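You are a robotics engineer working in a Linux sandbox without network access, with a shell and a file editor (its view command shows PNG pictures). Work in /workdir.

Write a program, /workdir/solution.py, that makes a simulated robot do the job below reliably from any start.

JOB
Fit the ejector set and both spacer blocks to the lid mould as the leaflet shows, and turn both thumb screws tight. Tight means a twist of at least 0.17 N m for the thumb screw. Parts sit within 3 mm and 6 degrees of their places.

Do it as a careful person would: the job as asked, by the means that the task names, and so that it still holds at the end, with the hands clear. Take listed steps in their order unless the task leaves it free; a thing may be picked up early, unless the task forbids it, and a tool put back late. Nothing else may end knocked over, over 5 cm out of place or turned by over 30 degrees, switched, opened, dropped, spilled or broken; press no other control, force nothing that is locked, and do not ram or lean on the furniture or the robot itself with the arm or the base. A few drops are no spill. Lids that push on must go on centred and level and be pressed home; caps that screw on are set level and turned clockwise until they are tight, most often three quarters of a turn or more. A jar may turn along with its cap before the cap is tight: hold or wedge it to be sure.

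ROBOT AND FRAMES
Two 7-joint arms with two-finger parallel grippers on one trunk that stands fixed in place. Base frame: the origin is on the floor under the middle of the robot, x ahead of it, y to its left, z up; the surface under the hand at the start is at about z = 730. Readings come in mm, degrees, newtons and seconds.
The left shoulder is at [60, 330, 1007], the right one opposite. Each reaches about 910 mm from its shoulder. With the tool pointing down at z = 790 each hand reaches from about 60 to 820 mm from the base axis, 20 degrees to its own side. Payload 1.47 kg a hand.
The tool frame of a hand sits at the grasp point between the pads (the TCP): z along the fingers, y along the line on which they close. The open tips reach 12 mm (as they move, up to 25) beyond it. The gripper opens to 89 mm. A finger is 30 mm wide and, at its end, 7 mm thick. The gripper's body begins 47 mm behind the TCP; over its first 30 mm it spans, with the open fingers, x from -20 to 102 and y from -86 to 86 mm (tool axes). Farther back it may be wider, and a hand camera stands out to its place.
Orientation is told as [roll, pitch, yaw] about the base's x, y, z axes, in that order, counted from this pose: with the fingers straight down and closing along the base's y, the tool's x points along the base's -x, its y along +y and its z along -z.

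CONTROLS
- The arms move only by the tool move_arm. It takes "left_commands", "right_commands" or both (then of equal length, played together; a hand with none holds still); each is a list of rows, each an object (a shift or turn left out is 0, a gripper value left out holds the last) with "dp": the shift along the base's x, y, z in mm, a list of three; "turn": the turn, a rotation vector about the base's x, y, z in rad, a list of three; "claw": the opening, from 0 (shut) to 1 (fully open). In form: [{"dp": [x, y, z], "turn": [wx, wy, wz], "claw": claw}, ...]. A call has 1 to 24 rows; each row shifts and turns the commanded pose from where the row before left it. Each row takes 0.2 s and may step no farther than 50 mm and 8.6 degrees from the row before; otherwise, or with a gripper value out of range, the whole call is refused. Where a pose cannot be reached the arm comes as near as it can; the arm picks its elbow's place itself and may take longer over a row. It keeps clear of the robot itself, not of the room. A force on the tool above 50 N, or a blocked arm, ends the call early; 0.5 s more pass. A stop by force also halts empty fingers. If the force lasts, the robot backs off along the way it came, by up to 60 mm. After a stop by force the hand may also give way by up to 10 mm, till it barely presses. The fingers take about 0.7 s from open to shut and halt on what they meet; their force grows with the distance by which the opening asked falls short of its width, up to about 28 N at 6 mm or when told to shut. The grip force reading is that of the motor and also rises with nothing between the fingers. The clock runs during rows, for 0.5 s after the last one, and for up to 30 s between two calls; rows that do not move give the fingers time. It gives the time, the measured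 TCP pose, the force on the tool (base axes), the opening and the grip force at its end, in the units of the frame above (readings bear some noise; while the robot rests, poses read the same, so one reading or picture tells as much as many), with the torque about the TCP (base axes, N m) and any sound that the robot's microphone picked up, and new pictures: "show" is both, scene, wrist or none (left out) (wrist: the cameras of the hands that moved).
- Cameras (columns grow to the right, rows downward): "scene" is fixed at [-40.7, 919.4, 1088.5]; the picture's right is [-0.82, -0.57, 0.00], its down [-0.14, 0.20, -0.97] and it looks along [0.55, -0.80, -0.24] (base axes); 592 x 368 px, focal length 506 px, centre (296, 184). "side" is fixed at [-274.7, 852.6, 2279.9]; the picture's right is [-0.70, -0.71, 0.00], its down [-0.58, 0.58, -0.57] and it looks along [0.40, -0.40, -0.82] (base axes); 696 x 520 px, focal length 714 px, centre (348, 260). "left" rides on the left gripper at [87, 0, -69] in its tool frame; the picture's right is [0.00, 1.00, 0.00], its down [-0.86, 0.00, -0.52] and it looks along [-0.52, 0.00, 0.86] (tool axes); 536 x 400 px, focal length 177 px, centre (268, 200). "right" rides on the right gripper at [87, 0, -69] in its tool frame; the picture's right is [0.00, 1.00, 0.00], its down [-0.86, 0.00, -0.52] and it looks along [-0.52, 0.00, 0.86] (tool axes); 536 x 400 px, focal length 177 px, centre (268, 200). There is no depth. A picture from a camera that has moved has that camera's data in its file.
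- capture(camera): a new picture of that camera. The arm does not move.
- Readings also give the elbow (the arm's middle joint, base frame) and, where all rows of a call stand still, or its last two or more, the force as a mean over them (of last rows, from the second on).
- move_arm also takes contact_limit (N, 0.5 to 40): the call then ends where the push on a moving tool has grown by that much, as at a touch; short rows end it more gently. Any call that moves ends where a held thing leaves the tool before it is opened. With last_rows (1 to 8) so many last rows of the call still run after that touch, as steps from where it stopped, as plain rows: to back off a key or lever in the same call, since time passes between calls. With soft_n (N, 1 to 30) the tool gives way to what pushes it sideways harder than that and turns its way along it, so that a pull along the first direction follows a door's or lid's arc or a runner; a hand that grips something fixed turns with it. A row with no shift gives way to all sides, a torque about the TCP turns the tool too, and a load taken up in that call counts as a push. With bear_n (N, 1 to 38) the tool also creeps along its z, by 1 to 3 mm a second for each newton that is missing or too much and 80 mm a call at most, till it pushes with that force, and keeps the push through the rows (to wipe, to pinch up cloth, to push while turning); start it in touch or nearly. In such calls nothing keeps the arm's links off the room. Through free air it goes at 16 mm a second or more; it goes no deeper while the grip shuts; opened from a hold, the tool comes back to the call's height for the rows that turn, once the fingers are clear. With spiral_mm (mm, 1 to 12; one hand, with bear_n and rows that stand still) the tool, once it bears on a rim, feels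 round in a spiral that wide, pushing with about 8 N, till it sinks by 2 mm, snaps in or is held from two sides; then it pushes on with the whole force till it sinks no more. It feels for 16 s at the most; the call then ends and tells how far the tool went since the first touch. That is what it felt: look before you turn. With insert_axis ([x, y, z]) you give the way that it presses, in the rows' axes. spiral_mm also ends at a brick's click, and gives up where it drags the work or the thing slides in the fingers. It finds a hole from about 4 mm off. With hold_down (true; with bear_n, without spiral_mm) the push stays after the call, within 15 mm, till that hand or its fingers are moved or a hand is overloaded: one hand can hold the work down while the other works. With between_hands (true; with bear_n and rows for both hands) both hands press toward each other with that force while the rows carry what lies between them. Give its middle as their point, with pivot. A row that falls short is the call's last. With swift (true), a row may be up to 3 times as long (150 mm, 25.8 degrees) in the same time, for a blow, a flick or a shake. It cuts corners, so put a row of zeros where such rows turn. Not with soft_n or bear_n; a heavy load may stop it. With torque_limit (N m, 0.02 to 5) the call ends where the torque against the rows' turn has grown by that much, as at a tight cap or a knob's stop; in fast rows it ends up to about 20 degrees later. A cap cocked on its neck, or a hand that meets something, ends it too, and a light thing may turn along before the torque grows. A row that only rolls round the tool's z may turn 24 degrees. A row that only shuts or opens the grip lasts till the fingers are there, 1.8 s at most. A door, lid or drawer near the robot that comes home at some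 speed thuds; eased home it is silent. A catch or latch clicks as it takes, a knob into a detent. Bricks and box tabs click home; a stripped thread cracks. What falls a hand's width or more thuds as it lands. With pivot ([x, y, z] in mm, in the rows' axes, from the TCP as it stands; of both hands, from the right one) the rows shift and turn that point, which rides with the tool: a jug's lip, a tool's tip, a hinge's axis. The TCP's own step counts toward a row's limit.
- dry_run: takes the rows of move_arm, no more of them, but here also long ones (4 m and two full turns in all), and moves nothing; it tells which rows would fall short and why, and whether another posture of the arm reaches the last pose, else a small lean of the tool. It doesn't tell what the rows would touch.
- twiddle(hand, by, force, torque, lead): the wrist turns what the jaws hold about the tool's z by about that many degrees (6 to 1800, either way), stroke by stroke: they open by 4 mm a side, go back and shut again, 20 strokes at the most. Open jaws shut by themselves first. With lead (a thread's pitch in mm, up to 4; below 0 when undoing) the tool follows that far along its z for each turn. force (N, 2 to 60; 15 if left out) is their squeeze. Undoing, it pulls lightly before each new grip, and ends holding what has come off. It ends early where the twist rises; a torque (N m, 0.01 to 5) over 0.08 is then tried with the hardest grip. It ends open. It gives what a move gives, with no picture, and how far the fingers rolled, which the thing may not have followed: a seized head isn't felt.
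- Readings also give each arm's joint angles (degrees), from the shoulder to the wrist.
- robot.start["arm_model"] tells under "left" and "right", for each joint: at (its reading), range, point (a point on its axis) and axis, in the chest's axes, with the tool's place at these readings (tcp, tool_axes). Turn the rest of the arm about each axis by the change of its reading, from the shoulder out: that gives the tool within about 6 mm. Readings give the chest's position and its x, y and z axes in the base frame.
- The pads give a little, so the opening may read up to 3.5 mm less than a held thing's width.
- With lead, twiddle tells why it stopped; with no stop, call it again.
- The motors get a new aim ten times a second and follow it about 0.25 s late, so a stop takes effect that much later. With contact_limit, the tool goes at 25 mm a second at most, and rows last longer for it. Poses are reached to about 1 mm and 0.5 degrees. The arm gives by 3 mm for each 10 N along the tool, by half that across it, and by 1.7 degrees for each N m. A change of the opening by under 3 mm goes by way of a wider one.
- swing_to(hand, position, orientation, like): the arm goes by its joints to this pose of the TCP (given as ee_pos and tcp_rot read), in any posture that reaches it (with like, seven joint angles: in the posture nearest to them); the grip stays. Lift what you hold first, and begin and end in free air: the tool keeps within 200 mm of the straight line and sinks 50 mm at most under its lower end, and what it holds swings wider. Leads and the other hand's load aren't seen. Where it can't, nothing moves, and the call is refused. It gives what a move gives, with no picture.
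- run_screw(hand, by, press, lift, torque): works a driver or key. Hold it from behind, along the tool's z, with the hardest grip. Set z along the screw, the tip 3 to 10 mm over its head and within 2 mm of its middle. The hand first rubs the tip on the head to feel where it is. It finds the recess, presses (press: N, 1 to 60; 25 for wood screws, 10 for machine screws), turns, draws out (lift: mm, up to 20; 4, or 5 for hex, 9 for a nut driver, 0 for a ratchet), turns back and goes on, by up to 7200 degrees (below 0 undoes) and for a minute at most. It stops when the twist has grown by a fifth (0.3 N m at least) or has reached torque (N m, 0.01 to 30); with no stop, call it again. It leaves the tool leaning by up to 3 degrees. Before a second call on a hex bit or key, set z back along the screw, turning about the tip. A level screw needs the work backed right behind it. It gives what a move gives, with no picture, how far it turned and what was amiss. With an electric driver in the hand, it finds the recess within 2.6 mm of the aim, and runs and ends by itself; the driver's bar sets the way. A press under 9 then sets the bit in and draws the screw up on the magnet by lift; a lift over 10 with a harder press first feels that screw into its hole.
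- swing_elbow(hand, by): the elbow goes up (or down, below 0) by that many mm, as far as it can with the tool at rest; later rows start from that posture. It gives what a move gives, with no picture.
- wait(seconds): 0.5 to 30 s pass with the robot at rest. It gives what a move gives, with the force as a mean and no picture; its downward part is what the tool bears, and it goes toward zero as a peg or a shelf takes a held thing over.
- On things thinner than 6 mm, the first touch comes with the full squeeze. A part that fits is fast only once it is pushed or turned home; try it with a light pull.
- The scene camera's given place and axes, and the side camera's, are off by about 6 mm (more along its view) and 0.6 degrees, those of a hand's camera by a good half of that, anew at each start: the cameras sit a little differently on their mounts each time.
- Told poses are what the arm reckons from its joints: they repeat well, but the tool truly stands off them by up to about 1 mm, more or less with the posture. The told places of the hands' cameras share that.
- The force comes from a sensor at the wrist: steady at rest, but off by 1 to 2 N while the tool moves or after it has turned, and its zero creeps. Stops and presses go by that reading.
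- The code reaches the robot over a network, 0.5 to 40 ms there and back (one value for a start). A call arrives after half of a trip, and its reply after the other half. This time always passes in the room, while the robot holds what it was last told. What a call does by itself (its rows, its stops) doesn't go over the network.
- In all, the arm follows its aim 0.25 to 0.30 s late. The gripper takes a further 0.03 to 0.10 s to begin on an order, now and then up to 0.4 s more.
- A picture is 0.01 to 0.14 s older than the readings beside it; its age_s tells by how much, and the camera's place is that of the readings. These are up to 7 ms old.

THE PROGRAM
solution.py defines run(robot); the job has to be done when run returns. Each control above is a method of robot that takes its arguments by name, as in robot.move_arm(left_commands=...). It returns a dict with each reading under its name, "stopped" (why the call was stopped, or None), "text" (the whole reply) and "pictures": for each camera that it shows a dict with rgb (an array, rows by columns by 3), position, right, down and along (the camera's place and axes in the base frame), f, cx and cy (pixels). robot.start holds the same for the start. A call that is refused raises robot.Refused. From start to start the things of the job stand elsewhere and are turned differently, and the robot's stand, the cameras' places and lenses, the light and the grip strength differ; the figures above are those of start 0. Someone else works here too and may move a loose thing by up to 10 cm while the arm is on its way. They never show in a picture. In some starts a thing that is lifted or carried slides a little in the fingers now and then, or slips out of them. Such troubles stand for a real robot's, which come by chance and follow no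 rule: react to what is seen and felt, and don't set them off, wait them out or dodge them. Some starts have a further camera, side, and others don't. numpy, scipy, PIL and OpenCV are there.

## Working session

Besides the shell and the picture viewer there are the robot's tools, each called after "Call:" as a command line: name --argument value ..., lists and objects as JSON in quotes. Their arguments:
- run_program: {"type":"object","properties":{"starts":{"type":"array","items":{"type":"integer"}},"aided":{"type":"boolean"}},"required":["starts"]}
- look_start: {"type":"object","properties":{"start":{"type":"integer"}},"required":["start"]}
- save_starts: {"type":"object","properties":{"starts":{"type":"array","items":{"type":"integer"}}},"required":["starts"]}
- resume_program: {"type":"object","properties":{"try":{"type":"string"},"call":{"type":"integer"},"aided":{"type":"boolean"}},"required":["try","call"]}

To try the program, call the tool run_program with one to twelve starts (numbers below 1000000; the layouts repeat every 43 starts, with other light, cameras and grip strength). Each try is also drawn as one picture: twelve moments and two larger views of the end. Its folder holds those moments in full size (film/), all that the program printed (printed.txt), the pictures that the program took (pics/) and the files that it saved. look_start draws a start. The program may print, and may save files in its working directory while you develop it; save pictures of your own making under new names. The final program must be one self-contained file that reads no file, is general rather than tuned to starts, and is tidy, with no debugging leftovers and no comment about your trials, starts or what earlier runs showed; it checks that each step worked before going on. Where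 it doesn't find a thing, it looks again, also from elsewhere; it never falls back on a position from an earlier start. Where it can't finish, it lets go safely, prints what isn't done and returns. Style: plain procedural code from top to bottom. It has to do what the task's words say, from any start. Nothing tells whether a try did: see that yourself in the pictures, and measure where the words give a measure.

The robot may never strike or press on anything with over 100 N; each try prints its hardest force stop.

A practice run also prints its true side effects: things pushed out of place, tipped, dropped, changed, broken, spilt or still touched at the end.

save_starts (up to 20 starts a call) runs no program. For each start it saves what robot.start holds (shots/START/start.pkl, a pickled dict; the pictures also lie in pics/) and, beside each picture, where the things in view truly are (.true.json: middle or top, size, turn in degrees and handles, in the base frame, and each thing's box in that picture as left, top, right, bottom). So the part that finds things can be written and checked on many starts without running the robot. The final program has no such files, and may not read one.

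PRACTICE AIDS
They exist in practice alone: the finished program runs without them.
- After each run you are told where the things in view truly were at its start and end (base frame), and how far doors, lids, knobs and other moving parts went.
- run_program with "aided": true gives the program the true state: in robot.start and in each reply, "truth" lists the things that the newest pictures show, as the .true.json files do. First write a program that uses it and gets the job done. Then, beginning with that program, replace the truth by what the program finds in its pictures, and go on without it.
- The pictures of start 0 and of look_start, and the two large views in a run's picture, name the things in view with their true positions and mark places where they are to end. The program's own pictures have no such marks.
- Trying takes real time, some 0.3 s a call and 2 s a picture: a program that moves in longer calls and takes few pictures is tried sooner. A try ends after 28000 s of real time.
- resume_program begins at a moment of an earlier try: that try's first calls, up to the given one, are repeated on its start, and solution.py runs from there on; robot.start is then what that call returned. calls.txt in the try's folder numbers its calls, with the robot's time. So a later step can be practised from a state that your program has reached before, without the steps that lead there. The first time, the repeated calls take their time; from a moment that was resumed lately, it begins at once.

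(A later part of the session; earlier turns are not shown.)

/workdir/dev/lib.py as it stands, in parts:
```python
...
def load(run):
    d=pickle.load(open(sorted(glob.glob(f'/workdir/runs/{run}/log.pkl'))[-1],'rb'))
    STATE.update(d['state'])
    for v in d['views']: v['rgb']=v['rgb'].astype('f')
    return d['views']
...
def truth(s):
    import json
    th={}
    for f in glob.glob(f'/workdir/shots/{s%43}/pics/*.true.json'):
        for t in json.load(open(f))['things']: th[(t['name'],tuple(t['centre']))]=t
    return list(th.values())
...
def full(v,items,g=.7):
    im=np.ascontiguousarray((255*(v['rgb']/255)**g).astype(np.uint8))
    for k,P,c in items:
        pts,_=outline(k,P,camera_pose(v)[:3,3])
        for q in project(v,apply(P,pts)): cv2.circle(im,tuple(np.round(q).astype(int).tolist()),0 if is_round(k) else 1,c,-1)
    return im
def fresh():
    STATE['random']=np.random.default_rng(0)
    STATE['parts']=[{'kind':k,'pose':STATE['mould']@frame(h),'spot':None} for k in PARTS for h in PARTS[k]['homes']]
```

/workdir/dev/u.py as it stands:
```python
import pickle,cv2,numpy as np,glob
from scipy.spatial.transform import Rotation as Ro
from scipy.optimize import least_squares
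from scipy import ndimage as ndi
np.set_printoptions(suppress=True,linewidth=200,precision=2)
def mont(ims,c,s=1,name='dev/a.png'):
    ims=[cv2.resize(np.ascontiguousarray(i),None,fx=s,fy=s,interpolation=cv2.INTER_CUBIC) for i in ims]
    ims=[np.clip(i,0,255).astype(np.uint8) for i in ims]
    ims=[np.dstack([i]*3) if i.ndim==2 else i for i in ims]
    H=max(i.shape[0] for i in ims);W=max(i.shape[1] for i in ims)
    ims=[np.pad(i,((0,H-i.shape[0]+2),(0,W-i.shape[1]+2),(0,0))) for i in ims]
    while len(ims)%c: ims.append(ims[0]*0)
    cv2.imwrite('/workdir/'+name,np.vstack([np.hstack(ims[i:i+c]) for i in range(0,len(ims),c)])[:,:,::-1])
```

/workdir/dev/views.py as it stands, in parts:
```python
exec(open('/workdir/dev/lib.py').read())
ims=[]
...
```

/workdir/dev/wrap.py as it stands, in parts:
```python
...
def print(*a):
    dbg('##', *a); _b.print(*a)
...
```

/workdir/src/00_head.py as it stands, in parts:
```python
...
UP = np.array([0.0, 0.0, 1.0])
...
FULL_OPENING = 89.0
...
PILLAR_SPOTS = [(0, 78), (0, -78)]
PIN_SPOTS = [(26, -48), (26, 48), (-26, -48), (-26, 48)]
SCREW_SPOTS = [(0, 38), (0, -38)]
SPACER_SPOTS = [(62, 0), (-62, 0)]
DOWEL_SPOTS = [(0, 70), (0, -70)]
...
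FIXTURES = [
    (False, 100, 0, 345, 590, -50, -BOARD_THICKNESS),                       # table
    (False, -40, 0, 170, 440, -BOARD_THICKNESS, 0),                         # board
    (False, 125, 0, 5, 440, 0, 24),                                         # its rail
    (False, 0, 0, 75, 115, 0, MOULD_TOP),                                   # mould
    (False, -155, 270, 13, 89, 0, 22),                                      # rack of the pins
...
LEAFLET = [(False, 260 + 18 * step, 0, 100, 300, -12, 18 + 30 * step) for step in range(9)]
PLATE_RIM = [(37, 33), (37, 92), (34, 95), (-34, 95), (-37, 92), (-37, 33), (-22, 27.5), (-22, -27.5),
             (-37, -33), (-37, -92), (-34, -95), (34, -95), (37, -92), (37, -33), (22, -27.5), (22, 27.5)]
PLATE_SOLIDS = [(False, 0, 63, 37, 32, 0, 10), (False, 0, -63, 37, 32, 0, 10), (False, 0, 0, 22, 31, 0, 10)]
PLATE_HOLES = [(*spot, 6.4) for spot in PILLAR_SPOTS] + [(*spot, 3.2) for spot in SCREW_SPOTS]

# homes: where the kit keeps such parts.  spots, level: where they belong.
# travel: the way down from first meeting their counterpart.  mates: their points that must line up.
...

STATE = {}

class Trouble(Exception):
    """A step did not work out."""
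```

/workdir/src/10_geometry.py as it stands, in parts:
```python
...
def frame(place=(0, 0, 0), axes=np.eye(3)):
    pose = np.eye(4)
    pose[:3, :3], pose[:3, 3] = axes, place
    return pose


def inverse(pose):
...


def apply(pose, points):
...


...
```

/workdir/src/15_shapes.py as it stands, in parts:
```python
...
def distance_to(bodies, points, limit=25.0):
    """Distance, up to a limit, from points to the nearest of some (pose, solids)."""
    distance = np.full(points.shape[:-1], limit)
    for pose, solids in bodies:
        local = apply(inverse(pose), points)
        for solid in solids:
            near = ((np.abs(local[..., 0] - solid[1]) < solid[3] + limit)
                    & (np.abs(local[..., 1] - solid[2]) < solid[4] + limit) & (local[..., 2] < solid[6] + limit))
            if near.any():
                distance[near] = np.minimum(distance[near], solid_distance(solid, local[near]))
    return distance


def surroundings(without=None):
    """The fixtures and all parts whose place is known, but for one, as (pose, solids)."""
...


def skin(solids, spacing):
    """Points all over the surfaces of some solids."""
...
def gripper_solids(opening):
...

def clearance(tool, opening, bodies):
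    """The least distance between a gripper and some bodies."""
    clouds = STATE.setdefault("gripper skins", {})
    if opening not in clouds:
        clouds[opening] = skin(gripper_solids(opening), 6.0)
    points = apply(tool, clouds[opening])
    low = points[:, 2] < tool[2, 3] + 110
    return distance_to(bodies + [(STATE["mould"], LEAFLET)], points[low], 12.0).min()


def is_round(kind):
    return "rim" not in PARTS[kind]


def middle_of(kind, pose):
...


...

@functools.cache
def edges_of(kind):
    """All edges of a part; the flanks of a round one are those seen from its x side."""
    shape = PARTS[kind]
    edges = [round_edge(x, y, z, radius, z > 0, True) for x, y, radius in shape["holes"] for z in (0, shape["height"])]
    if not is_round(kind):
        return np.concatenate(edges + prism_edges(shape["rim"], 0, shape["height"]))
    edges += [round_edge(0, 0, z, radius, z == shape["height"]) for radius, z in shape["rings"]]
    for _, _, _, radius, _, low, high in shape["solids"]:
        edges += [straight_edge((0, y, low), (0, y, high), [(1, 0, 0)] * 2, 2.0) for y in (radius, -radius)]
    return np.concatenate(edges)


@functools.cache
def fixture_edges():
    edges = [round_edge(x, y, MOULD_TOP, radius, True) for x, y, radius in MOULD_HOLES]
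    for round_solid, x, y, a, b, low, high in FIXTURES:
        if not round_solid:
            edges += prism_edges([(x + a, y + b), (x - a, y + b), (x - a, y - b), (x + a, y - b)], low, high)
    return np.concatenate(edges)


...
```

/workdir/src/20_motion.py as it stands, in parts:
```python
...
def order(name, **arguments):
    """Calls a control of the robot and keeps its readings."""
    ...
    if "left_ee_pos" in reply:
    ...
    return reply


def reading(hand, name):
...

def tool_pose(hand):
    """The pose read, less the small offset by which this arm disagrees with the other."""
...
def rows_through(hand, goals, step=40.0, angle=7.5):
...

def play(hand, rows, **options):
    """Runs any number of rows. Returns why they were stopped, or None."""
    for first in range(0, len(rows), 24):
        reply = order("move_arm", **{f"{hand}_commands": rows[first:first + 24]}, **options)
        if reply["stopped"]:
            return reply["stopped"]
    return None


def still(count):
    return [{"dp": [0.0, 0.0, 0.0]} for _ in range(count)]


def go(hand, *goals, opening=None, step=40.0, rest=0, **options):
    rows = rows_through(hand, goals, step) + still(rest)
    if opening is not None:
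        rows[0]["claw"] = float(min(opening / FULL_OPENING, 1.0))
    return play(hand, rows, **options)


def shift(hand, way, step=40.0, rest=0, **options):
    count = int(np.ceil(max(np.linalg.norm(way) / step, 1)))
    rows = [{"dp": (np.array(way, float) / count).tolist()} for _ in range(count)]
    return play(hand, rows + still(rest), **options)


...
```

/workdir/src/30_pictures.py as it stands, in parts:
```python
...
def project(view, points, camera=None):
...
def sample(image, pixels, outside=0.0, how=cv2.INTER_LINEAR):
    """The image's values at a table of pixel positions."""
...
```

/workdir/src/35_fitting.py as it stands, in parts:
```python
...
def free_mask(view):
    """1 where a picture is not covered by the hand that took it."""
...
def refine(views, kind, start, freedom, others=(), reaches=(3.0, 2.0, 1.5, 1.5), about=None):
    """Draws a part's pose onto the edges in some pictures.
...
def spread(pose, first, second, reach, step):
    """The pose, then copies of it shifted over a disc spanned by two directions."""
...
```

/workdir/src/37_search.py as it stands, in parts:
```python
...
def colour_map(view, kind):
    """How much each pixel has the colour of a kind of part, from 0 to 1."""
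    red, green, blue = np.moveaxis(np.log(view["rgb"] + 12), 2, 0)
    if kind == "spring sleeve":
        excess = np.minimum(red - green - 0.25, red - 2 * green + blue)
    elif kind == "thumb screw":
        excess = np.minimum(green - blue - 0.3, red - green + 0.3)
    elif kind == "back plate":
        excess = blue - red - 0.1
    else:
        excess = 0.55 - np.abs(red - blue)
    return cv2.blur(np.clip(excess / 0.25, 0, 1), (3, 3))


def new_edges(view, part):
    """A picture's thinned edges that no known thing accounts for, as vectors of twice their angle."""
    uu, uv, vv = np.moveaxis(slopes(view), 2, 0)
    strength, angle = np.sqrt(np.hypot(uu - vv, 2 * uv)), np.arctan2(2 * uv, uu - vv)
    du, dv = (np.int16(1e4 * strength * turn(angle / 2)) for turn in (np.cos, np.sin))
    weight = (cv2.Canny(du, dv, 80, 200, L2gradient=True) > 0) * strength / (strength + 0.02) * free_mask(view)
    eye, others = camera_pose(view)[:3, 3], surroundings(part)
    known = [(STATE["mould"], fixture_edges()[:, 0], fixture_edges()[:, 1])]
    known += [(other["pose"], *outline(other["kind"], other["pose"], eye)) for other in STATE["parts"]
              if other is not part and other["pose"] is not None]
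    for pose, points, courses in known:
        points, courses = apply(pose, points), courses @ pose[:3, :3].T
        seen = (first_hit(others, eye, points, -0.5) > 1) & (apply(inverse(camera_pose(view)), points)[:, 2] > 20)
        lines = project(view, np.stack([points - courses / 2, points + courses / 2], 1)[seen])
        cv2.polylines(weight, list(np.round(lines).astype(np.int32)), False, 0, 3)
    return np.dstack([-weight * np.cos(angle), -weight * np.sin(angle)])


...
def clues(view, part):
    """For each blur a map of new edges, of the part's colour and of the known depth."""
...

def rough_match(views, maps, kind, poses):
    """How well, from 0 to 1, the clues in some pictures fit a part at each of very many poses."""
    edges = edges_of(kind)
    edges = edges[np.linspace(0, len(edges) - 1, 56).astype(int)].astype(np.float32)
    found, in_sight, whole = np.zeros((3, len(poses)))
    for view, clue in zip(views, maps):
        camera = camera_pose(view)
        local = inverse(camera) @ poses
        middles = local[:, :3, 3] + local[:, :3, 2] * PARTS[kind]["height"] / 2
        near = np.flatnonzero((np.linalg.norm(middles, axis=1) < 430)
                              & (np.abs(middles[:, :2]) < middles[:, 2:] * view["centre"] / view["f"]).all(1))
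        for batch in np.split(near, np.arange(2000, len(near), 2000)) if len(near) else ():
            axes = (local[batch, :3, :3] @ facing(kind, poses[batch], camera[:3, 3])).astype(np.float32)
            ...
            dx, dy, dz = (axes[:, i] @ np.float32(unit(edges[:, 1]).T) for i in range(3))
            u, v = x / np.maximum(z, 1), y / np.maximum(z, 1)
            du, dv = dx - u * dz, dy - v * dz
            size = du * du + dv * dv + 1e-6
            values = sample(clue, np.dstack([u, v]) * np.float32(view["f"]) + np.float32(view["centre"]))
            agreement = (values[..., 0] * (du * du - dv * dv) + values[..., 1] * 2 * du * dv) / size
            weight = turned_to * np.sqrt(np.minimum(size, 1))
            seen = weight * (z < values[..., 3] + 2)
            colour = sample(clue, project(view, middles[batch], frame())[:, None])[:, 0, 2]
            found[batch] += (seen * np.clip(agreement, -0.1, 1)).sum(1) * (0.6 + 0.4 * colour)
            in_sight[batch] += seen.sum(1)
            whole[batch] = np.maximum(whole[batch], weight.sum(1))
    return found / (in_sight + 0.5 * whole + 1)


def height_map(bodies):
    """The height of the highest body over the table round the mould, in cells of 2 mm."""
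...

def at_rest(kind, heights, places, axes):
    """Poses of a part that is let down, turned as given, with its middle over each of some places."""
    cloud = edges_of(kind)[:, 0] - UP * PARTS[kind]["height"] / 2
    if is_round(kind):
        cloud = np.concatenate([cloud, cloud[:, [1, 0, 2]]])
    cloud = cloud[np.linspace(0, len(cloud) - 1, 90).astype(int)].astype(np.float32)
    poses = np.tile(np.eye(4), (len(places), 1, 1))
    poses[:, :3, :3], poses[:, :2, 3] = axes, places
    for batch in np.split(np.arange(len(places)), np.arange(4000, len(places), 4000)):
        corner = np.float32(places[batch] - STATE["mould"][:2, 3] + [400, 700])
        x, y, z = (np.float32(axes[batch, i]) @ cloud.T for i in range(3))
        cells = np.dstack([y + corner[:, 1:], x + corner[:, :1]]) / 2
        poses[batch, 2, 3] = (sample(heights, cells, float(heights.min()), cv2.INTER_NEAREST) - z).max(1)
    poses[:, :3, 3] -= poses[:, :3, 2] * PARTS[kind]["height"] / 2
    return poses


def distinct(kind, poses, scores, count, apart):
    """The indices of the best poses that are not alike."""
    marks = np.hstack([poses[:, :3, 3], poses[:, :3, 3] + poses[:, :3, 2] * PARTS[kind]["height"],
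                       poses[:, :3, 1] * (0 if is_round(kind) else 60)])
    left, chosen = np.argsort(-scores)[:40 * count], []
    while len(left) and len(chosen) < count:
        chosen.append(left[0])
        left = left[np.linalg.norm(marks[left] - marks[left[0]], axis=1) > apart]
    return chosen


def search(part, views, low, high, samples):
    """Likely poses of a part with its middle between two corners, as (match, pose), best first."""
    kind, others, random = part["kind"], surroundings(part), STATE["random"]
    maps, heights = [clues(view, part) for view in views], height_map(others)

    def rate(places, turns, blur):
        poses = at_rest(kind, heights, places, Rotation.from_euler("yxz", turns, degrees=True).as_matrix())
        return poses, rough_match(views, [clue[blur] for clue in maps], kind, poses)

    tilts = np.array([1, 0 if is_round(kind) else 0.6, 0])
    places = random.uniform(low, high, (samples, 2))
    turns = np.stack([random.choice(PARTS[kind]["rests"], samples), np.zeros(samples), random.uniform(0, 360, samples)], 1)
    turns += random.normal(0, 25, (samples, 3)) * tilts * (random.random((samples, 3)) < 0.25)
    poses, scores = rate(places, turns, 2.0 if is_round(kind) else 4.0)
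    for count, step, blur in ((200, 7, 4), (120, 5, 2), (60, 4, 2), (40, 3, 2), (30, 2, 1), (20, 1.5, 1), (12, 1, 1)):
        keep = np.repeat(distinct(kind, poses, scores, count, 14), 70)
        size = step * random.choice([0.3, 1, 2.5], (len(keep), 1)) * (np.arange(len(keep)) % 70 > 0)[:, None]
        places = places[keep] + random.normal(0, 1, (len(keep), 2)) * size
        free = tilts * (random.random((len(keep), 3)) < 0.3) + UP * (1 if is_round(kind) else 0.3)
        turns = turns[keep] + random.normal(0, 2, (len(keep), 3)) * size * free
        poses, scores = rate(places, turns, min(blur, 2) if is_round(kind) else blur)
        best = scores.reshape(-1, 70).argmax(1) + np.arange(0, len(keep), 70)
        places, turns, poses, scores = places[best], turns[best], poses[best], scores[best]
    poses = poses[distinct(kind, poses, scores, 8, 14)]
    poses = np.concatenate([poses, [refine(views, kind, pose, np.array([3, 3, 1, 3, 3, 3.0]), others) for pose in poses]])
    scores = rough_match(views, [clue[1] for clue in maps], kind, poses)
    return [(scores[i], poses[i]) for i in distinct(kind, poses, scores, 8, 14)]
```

```bash
cd /workdir && python3 - <<'E'
p='src/00_head.py';s=open(p).read()
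i=s.index('# homes: where');j=s.index('STATE = {}')
s=s[:i]+'''# In the leaflet's order.
# stores: where the kit keeps such parts.  spots, level: where they belong.
# travel: the way down from first meeting their counterpart.  mates: their points that must line up.
# width: between the fingers.  bites: how far the finger tips reach down past the top, best first.
# drops: heights over their place from which they may slide home by themselves.
# rests: turns about their y in which they come to lie.  ups: axes that may point up when set aside.
PARTS = {
    "guide pillar": {
        "solids": [(True, 0, 0, 4.5, 4.5, 0, 3), (True, 0, 0, 6, 6, 3, 67), (True, 0, 0, 4.5, 4.5, 67, 70)],
        "rings": [(4.5, 0), (4.5, 70)], "holes": [], "height": 70, "either end up": True,
        "stores": [(-155, -192, 0), (-155, -242, 0)], "spots": PILLAR_SPOTS, "level": 30, "travel": 22,
        "mates": [(0, 0)], "width": 12, "bites": [26, 18], "drops": [0, 6], "rests": [90], "ups": "x"},
    "spring sleeve": {
        "solids": [(True, 0, 0, 12.5, 12.5, 0, 20)],
        "rings": [(12.25, 0.5), (12.1, 20)], "holes": [(0, 0, 6.6)], "height": 20, "either end up": True,
        "stores": [], "spots": PILLAR_SPOTS, "level": 52, "travel": 48,
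        "mates": [(0, 0)], "width": 25, "bites": [17, 12], "drops": [0, 6, 12, 20, 28], "rests": [0, 90], "ups": "zx"},
    "pin plate": {
        "solids": PLATE_SOLIDS, "rim": PLATE_RIM,
        "holes": PLATE_HOLES + [(*spot, 5.4) for spot in PIN_SPOTS], "height": 10, "either end up": False,
        "stores": [(50, 270, 9)], "spots": [(0, 0)], "level": 72, "travel": 28,
        "mates": PILLAR_SPOTS, "width": 44, "bites": [16, 12, 8.5], "drops": [0], "rests": [0], "ups": "z"},
    "ejector pin": {
        "solids": [(True, 0, 0, 2.5, 2.5, 0, 68), (True, 0, 0, 5, 5, 68, 72)],
        "rings": [(2, 0), (5, 68), (4.7, 72)], "holes": [], "height": 72, "either end up": False,
        "stores": [(-155, y, 0) for y in (201, 247, 293, 339)], "spots": PIN_SPOTS, "level": 10, "travel": 68,
        "mates": [(0, 0)], "width": 10, "bites": [16], "drops": [22, 30, 38], "rests": [88], "ups": "x"},
    "back plate": {
        "solids": PLATE_SOLIDS, "rim": PLATE_RIM,
        "holes": PLATE_HOLES, "height": 10, "either end up": False,
        "stores": [(50, -270, 9)], "spots": [(0, 0)], "level": 82, "travel": 18,
        "mates": PILLAR_SPOTS, "width": 44, "bites": [14, 8.5], "drops": [0, 6], "rests": [0], "ups": "z"},
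    "thumb screw": {
        "solids": [(True, 0, 0, 2.5, 2.5, 0, 15), (True, 0, 0, 5.5, 5.5, 15, 25), (True, 0, 0, 12.3, 12.3, 25, 38)],
        "rings": [(2, 0), (5.5, 15), (12.3, 25), (12, 38)], "holes": [], "height": 38, "either end up": False,
        "stores": [(-155, -294, 7), (-155, -348, 7)], "spots": SCREW_SPOTS, "level": 81, "travel": 11,
        "mates": [(0, 0)], "width": 25, "bites": [17], "drops": [0], "rests": [90, 90, 68, 180], "ups": "x"},
    "spacer block": {
        "solids": [(False, 0, 0, 11, 95, 0, 48)], "rim": [(11, 95), (-11, 95), (-11, -95), (11, -95)],
        "holes": [(*spot, 4.6) for spot in DOWEL_SPOTS], "height": 48, "either end up": True,
        "stores": [], "spots": SPACER_SPOTS, "level": 52, "travel": 13,
        "mates": DOWEL_SPOTS, "width": 22, "bites": [26, 18], "drops": [0], "rests": [0, 90], "ups": "zyx"},
}
SCREW_SEAT = 77.0
SCREW_LEAD = 1.0
SCREW_TORQUE = 0.25

'''+s[j:]
s=s.replace('''    """A step did not work out."""
''','''    """A step did not work out."""
''')
open(p,'w').write(s)

p='src/20_motion.py';s=open(p).read()
i=s.index('def play(');j=s.index('def still(')
s=s[:i]+'''def play(hand, rows, **options):
    """Runs any number of rows. Returns why they were stopped, or None."""
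    for first in range(0, len(rows), 24):
        reply = order("move_arm", **{f"{hand}_commands": rows[first:first + 24]}, **options)
        part = STATE["held"][hand]
        if part is not None and ("left the tool" in reply["text"] or reading(hand, "width") < 0.4 * part["width"]):
            STATE["held"][hand] = None
            lose(part, tool_pose(hand)[:3, 3])
            raise Trouble(f"the {part['kind']} left the fingers")
        if reply["stopped"]:
            return reply["stopped"]
    return None


def lose(part, near):
    """Notes that a part has to be looked for."""
    part.update({"last pose": part["pose"], "pose": None, "near": near, "spot": None})


'''+s[j:]
i=s.index('def go(');j=s.index('def shift(')
s=s[:i]+'''def go(hand, *goals, opening=None, step=40.0, **options):
    """Goes through some poses. Returns why it was stopped, or None."""
    for first in range(0, len(goals), 16):
        rows = rows_through(hand, goals[first:first + 16], step)
        if opening is not None:
            rows[0]["claw"] = float(min(opening / FULL_OPENING, 1.0))
        stopped = play(hand, rows, **options)
        if stopped:
            return stopped
    return None


'''+s[j:]
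open(p,'w').write(s)

p='src/15_shapes.py';s=open(p).read()
i=s.index('def clearance');j=s.index('def is_round')
s=s[:i]+'''@functools.cache
def gripper_skin(opening):
    return skin(gripper_solids(opening), 6.0)


@functools.cache
def part_skin(kind):
    return skin(PARTS[kind]["solids"], 6.0)


def clearance(tool, opening, bodies):
    """The least distance, up to 12 mm, between a gripper and the leaflet or some bodies."""
    return distance_to(bodies + [(STATE["mould"], LEAFLET)], apply(tool, gripper_skin(opening)), 12.0).min()


'''+s[j:]
s=s.replace('''        local = apply(inverse(pose), points)
        for solid in solids:
            near = ((np.abs(local[..., 0] - solid[1]) < solid[3] + limit)
                    & (np.abs(local[..., 1] - solid[2]) < solid[4] + limit) & (local[..., 2] < solid[6] + limit))
''','''        local = apply(inverse(pose), points)
        x, y, z = local.T.copy()
        for solid in solids:
            near = (np.abs(x - solid[1]) < solid[3] + limit) & (np.abs(y - solid[2]) < solid[4] + limit) & (z < solid[6] + limit)
''')
open(p,'w').write(s)

p='src/37_search.py';s=open(p).read()
s=s.replace('''    weight = (cv2.Canny(du, dv, 80, 200, L2gradient=True) > 0) * strength / (strength + 0.02) * free_mask(view)
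''','''    weight = (cv2.Canny(du, dv, 120, 250, L2gradient=True) > 0) * strength ** 2 / (strength ** 2 + 0.035 ** 2)
    novelty = free_mask(view).copy()
''').replace('''        cv2.polylines(weight, list(np.round(lines).astype(np.int32)), False, 0, 3)
''','''        cv2.polylines(novelty, list(np.round(lines).astype(np.int32)), False, 0.35, 2)
    weight *= novelty * free_mask(view)
''').replace('thinned edges that no known thing accounts for, as vectors of twice their angle.','thinned edges as vectors of twice their angle; those of known things count less.')
s=s.replace('''    else:
        excess = 0.55''','''    elif kind == "spacer block":
        excess = (np.percentile(green[free_mask(view) > 0], 70) - np.maximum(red, blue) - 0.3) / 3
    else:
        excess = 0.55''')
s=s.replace('''            colour = sample(clue, project(view, middles[batch], frame())[:, None])[:, 0, 2]
            found[batch] += (seen * np.clip(agreement, -0.1, 1)).sum(1) * (0.6 + 0.4 * colour)''','''            colour = sample(clue, project(view, core @ axes.transpose(0, 2, 1) + place[:, None], frame()))[..., 2]
            found[batch] += (seen * np.clip(agreement, -0.1, 1)).sum(1) * (0.5 + 0.5 * colour.mean(1))''')
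s=s.replace('''    found, in_sight, whole =''','''    core = core_of(kind)
    found, in_sight, whole =''')
s=s.replace('''def rough_match(''','''def core_of(kind):
    """A few points well inside a part."""
    _, _, _, half_x, _, low, high = max(PARTS[kind]["solids"], key=lambda solid: solid[3] * (solid[6] - solid[5]))
    return np.array([[0, y, (low + high) / 2] for y in ((0.7 * half_x, -0.7 * half_x) if is_round(kind) else (-86, -55, 0, 55, 86))])


def rough_match(''')
i=s.index('def distinct')
s=s[:i]+'''def distinct(kind, poses, scores, count, apart):
    """The indices of the best poses that are not alike."""
    axis = poses[:, :3, 2] * max(PARTS[kind]["height"] / 2, 20)
    marks = [poses[:, :3, 3] + poses[:, :3, 2] * PARTS[kind]["height"] / 2,
             axis if not PARTS[kind]["either end up"] else np.abs(axis),
             np.abs(poses[:, :3, 1]) * (0 if is_round(kind) else 90)]
    marks, left, chosen = np.hstack(marks), np.argsort(-scores)[:40 * count], []
    while len(left) and len(chosen) < count:
        chosen.append(left[0])
        left = left[np.linalg.norm(marks[left] - marks[left[0]], axis=1) > apart]
    return chosen


def rate(views, maps, kind, heights, guesses):
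    """The poses for guesses of x, y and the turns about y, x and z, and their matches; propped ones count less."""
    axes = Rotation.from_euler("yxz", guesses[:, 2:], degrees=True).as_matrix()
    poses = at_rest(kind, heights, guesses[:, :2], axes)
    return poses, rough_match(views, maps, kind, poses) * np.where(is_propped(kind, guesses), 0.85, 1.0)


def is_propped(kind, guesses):
    return ~np.isin(guesses[..., 2], PARTS[kind]["rests"]) | (guesses[..., 3] != 0)


def search(part, views, low, high, samples, apart, seats=()):
    """Likely poses of a part with its middle between two corners, or in a seat, as (match, pose), best first."""
    kind, others, random = part["kind"], surroundings(part), STATE["random"]
    maps, heights = [clues(view, part) for view in views], height_map(others)
    maps = {blur: [clue[min(blur, 2) if is_round(kind) else blur] for clue in maps] for blur in (4, 2, 1)}
    tilts = np.array([0, 0, 2, 0, 0] if is_round(kind) else [0, 0, 1.2, 0.8, 0])
    level = np.array([1, 1, 0, 0, 2 if is_round(kind) else 0.6])
    guesses = np.column_stack([random.uniform(low, high, (samples, 2)), random.choice(PARTS[kind]["rests"], samples),
                               np.zeros(samples), random.uniform(0, 360, samples)])
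    guesses += random.normal(0, 13, guesses.shape) * tilts * (random.random(guesses.shape) < 0.25)
    poses, scores = rate(views, maps[4], kind, heights, guesses)
    for count, step, blur in ((200, 7, 4), (120, 5, 2), (60, 4, 2), (40, 3, 2), (30, 2, 1), (20, 1.5, 1), (12, 1, 1)):
        guesses = np.repeat(guesses[distinct(kind, poses, scores, count, apart)], 70, 0)
        size = step * random.choice([0.3, 1, 2.5], len(guesses)) * (np.arange(len(guesses)) % 70 > 0)
        guesses += random.normal(0, 1, guesses.shape) * size[:, None] * (level + tilts * (random.random(guesses.shape) < 0.3))
        poses, scores = rate(views, maps[blur], kind, heights, guesses)
        best = scores.reshape(-1, 70).argmax(1) + np.arange(0, len(guesses), 70)
        guesses, poses, scores = guesses[best], poses[best], scores[best]
    results = []
    for i in distinct(kind, poses, scores, 6, apart):
        propped = is_propped(kind, guesses[i])
        pose = refine(views, kind, poses[i], np.array([3, 3, 2, 3, 3, 3] if propped else [3, 3, 0.4, 0.3, 0.3, 3]), others)
        match = rough_match(views, maps[1], kind, pose[None])[0] * (0.85 if propped else 1.0)
        results.append((max(match, scores[i]), pose if match > 0.9 * scores[i] else poses[i]))
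    for seat in seats:
        results.append((1.1 * rough_match(views, maps[1], kind, spread(seat, (1, 0, 0), (0, 1, 0), 1.5, 0.5)).max(), seat))
    return sorted(results, key=lambda result: -result[0])


'''
open(p,'w').write(s)
p='src/15_shapes.py';s=open(p).read()
s=s.replace("low, high in FIXTURES:\n        if not round_solid","low, high in FIXTURES[1:]:\n        if not round_solid")
open(p,'w').write(s)
p='dev/lib.py';s=open(p).read()
s=s.replace("'homes'","'stores'");open(p,'w').write(s)
E
cat > dev/t.py <<'E'
exec(open('/workdir/dev/lib.py').read())
import time
for s in map(int,sys.argv[1:]):
    V=[v for v in load(f'009_start{s}') if v['tag']=='survey'];M=STATE['mould'];fresh()
    T=truth(s)
    for k in ('spacer block','spacer block','spring sleeve','spring sleeve'):
        p={'kind':k,'pose':None,'spot':None};t=time.time()
        R=search(p,V,M[:2,3]+[-260,-560],M[:2,3]+[125,560],100000,15 if is_round(k) else 40)
        err=lambda P:min(np.linalg.norm(middle_of(k,P)-x['centre']) for x in T if x['name']==k)
        print(s,k[:6],'%.1fs'%(time.time()-t),*['%.2f/%d/%.1f'%(a,err(P),P[2,2]) for a,P in R[:5]])
        p['pose']=R[0][1];STATE['parts'].append(p)
E
python3 dev/t.py 3 4 5 > /tmp/a & python3 dev/t.py 6 7 38; wait; cat /tmp/a
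```

```text
6 spacer 6.7s 0.49/0/1.0 0.38/1/1.0 0.35/230/0.8 0.26/323/-0.6 0.24/393/0.6
6 spacer 7.5s 0.35/214/0.8 0.32/7/1.0 0.29/220/0.7 0.27/292/0.6 0.26/159/0.7
6 spring 5.1s 0.57/0/1.0 0.53/1/1.0 0.32/4/-0.0 0.32/3/-0.0 0.21/250/-0.0
6 spring 5.2s 0.53/1/1.0 0.34/3/0.0 0.21/257/-0.0 0.20/248/0.0 0.19/213/0.0
7 spacer 6.9s 0.48/1/1.0 0.47/0/1.0 0.37/259/0.8 0.34/262/0.8 0.28/254/0.8
7 spacer 5.6s 0.47/0/1.0 0.39/229/0.7 0.36/232/0.6 0.30/231/0.7 0.28/336/0.6
7 spring 6.2s 0.60/0/1.0 0.45/0/1.0 0.33/2/0.0 0.32/3/-0.0 0.27/5/-0.5
7 spring 4.5s 0.45/0/1.0 0.25/6/0.6 0.23/1/-0.0 0.21/261/0.0 0.21/282/-0.0
38 spacer 7.2s 0.47/0/1.0 0.45/0/1.0 0.36/164/0.8 0.29/138/0.8 0.27/205/0.8
38 spacer 7.5s 0.45/0/1.0 0.45/329/0.7 0.38/312/0.8 0.31/182/-0.8 0.29/192/0.7
38 spring 5.0s 0.42/0/1.0 0.37/0/1.0 0.30/3/-0.0 0.21/3/-0.0 0.21/279/0.0
38 spring 5.1s 0.37/0/1.0 0.23/4/-0.0 0.22/263/0.0 0.20/259/-0.0 0.19/254/0.7
3 spacer 8.1s 0.42/1/1.0 0.28/20/1.0 0.26/165/0.6 0.25/274/0.6 0.23/18/0.0
3 spacer 7.9s 0.49/0/1.0 0.36/314/0.8 0.27/287/0.8 0.27/327/0.6 0.22/24/0.0
3 spring 4.6s 0.68/1/1.0 0.51/1/1.0 0.31/2/0.0 0.27/3/0.0 0.23/232/0.0
3 spring 4.3s 0.51/1/1.0 0.27/4/-0.0 0.23/238/-0.0 0.23/217/0.0 0.21/238/0.6
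4 spacer 8.5s 0.54/1/1.0 0.37/241/0.6 0.35/191/0.7 0.35/260/-0.6 0.33/352/1.0
4 spacer 6.9s 0.48/182/0.7 0.39/192/0.8 0.36/186/0.8 0.32/249/1.0 0.32/247/1.0
4 spring 4.5s 0.42/1/1.0 0.36/1/1.0 0.31/3/-0.0 0.26/2/-0.0 0.23/341/0.0
4 spring 4.8s 0.36/1/1.0 0.27/6/0.6 0.23/292/-0.0 0.22/339/0.0 0.20/77/0.6
5 spacer 6.5s 0.46/0/1.0 0.39/0/1.0 0.32/53/1.0 0.29/273/0.6 0.28/343/0.7
5 spacer 6.9s 0.39/0/1.0 0.34/102/0.6 0.32/150/-0.8 0.31/66/0.7 0.31/259/0.8
5 spring 4.6s 0.47/0/1.0 0.38/0/1.0 0.29/3/-0.0 0.29/2/0.0 0.23/282/-0.0
5 spring 4.6s 0.45/0/1.0 0.29/3/-0.0 0.22/282/-0.0 0.22/300/-0.0 0.21/280/0.0
```

```bash
cd /workdir && cp dev/t.py dev/tsurvey.py && cat > dev/t.py <<'E'
exec(open('/workdir/dev/lib.py').read())
ims=[]
for s in (4,6):
    V=[v for v in load(f'009_start{s}') if v['tag']=='survey'];M=STATE['mould'];fresh();it=[]
    for k in ('spacer block','spacer block'):
        p={'kind':k,'pose':None,'spot':None}
        R=search(p,V,M[:2,3]+[-260,-560],M[:2,3]+[125,560],100000,40)
        p['pose']=R[0][1];STATE['parts'].append(p)
        print([(round(float(a),2),(middle_of(k,P)-M[:3,3]).round().tolist()) for a,P in R])
    it=[(k,R[0][1],G),(k,R[1][1],Rd),(k,R[3][1],Cy)]
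    ims+=[full(V[i],it) for i in (1,2,5)]
mont(ims,3,1)
E
python3 dev/t.py
```

```text
[(0.54, [-106.0, 419.0, 24.0]), (0.37, [-263.0, 238.0, 13.0]), (0.35, [-190.0, 591.0, 33.0]), (0.35, [-267.0, -112.0, 7.0]), (0.33, [-266.0, 106.0, 8.0]), (0.31, [-241.0, 166.0, 42.0])]
[(0.48, [-47.0, 592.0, 32.0]), (0.39, [-176.0, 598.0, 38.0]), (0.36, [-209.0, 570.0, 60.0]), (0.32, [-266.0, 230.0, 8.0]), (0.32, [-266.0, -133.0, 7.0]), (0.32, [-227.0, -66.0, 38.0])]
[(0.49, [-96.0, 379.0, 24.0]), (0.38, [-114.0, -431.0, 24.0]), (0.35, [-219.0, 571.0, 59.0]), (0.26, [-263.0, 104.0, 9.0]), (0.24, [-243.0, -58.0, 36.0]), (0.24, [-263.0, 360.0, 11.0])]
[(0.35, [-125.0, 592.0, 12.0]), (0.32, [-108.0, -428.0, 24.0]), (0.29, [-178.0, 585.0, 20.0]), (0.27, [-264.0, -179.0, 9.0]), (0.26, [-52.0, 533.0, 26.0]), (0.25, [-260.0, 94.0, 14.0])]
```

View /workdir/dev/a.png

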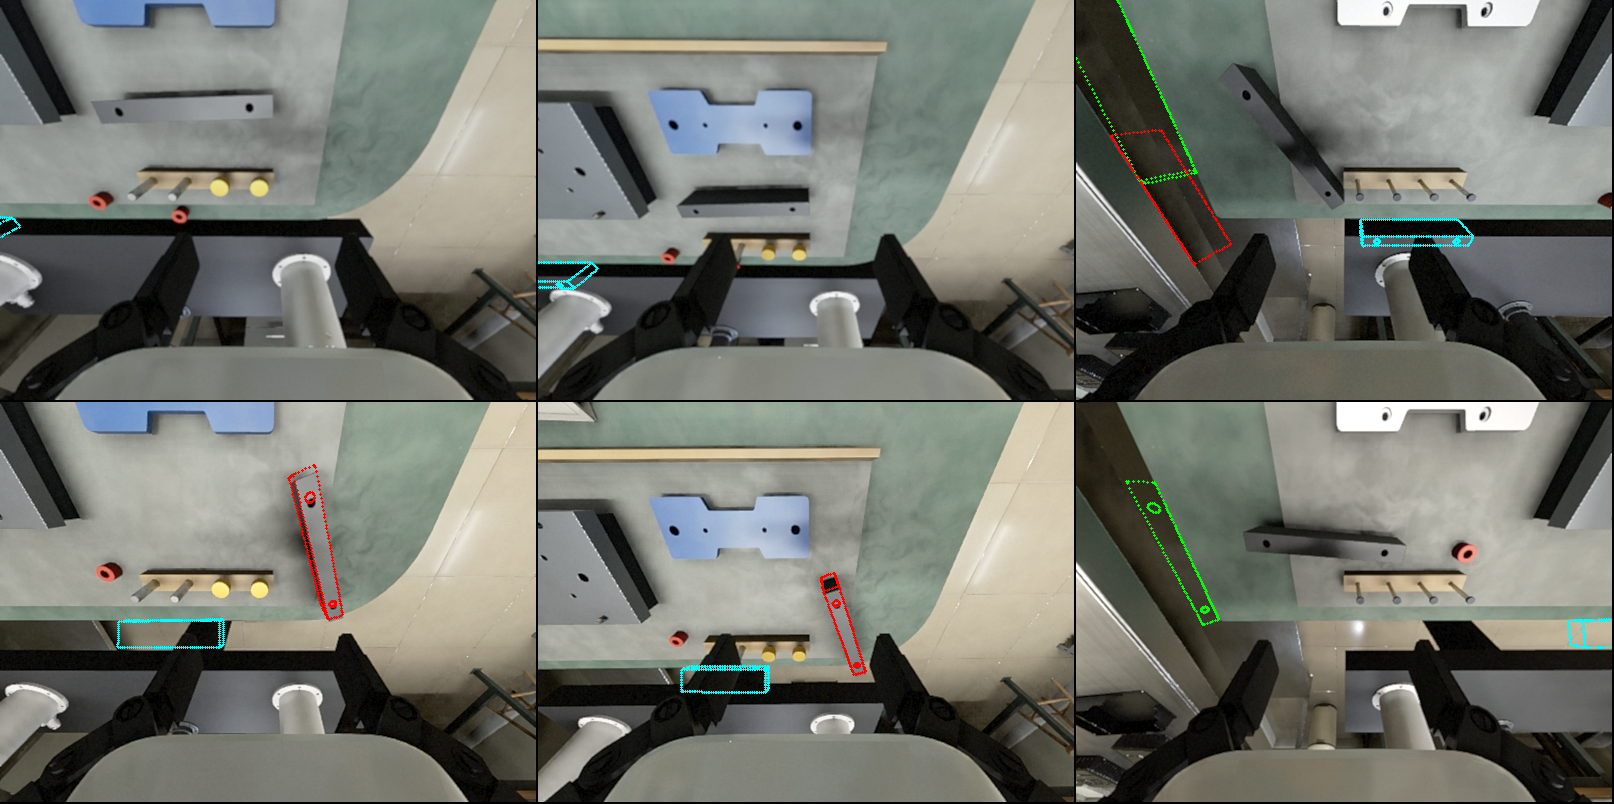

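```bash
cd /workdir && python3 - <<'E'
p='src/37_search.py';s=open(p).read()
s=s.replace('''def rough_match(views, maps, kind, poses):''','''def rough_match(views, maps, kind, poses):''').replace("len(edges) - 1, 56)","len(edges) - 1, 56 if len(poses) > 5000 else 180)")
s=s.replace("in_sight[batch] += seen.sum(1)","in_sight[batch] += 0.8 * seen.sum(1) + 0.2 * weight.sum(1)")
i=s.index('def at_rest');j=s.index('def distinct')
s=s[:i]+'''def at_rest(kind, heights, guesses):
    """Poses of a part's middle, let down onto a height map, for guesses of x, y and turns about y, x and z."""
    cloud = part_skin(kind) if is_round(kind) else edges_of(kind)[:, 0]
    cloud = np.float32(cloud[np.linspace(0, len(cloud) - 1, 120).astype(int)] - UP * PARTS[kind]["height"] / 2)
    poses = np.tile(np.eye(4), (len(guesses), 1, 1))
    poses[:, :3, :3], poses[:, :2, 3] = Rotation.from_euler("yxz", guesses[:, 2:], degrees=True).as_matrix(), guesses[:, :2]
    for batch in np.split(np.arange(len(poses)), np.arange(4000, len(poses), 4000)):
        corner = np.float32(guesses[batch, :2] - STATE["mould"][:2, 3] + [400, 700])
        x, y, z = (np.float32(poses[batch, i, :3]) @ cloud.T for i in range(3))
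        cells = np.dstack([y + corner[:, 1:], x + corner[:, :1]]) / 2
        poses[batch, 2, 3] = (sample(heights, cells, float(heights.min()), cv2.INTER_NEAREST) - z).max(1)
    return poses


'''+s[j:]
i=s.index('def rate(');j=s.index('def is_propped')
s=s[:i]+'''def rate(views, maps, kind, heights, guesses):
    """The poses and matches for some guesses. Tilted ones that nothing props up are laid level."""
    poses, rests = at_rest(kind, heights, guesses), np.array(PARTS[kind]["rests"])
    tilted = np.append(np.flatnonzero(is_propped(kind, guesses)), 0)
    level = guesses[tilted] * [1, 1, 0, 0, 1]
    level[:, 2] = rests[np.abs(guesses[tilted, 2:3] - rests).argmin(1)]
    level_poses = at_rest(kind, heights, level)
    falls = level_poses[:, 2, 3] < poses[tilted, 2, 3] + 0.5
    guesses[tilted[falls]], poses[tilted[falls]] = level[falls], level_poses[falls]
    poses = poses @ frame(-UP * PARTS[kind]["height"] / 2)
    return poses, rough_match(views, maps, kind, poses) * np.where(is_propped(kind, guesses), 0.9, 1.0)


'''+s[j:]
s=s.replace("(0.85 if propped else 1.0)","(0.9 if propped else 1.0)")
s=s.replace('''        poses, scores = rate(views, maps[blur], kind''','''        guesses[:, :2] = np.clip(guesses[:, :2], low, high)
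        poses, scores = rate(views, maps[blur], kind''')
open(p,'w').write(s)
E
sed -i 's/\[-260,-560\]/[-245,-540]/;s/\[125,560\]/[125,540]/' dev/tsurvey.py
python3 dev/tsurvey.py 3 4 5 > /tmp/a & python3 dev/tsurvey.py 6 7 38 >/tmp/b; wait; cat /tmp/a /tmp/b | awk 'NR%2==0'
```

```text
3 spacer 8.1s 0.43/1/1.0 0.22/13/0.0 0.21/45/1.0 0.17/351/0.0 0.17/319/0.0
3 spring 5.0s 0.50/1/1.0 0.28/3/-0.0 0.26/2/-0.0 0.23/235/-0.0 0.22/214/0.0
4 spacer 9.3s 0.26/13/-0.0 0.23/320/-0.2 0.23/343/0.2 0.23/40/1.0 0.21/244/-0.0
4 spring 5.5s 0.36/1/1.0 0.25/2/-0.0 0.20/318/0.0 0.20/292/0.0 0.20/512/-0.0
5 spacer 8.6s 0.36/0/1.0 0.19/63/0.9 0.18/44/1.0 0.18/440/0.0 0.16/292/1.0
5 spring 6.0s 0.43/0/1.0 0.27/2/-0.0 0.22/304/0.0 0.21/309/-0.0 0.21/281/0.0
6 spacer 8.1s 0.38/1/1.0 0.19/261/0.2 0.17/370/0.0 0.15/321/-0.0 0.14/418/0.0
6 spring 5.3s 0.53/1/1.0 0.33/3/0.0 0.21/257/-0.0 0.21/213/0.0 0.19/248/0.0
7 spacer 9.2s 0.47/0/1.0 0.20/206/-0.2 0.19/25/-0.0 0.19/14/0.0 0.16/243/0.9
7 spring 5.0s 0.44/0/1.0 0.22/260/-0.0 0.22/262/0.0 0.22/268/0.0 0.22/280/-0.0
38 spacer 8.3s 0.43/0/1.0 0.19/159/0.9 0.18/225/0.0 0.17/165/0.9 0.15/211/0.0
38 spring 6.1s 0.36/0/1.0 0.22/254/0.0 0.22/268/0.0 0.21/259/0.0 0.20/2/-0.0
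```

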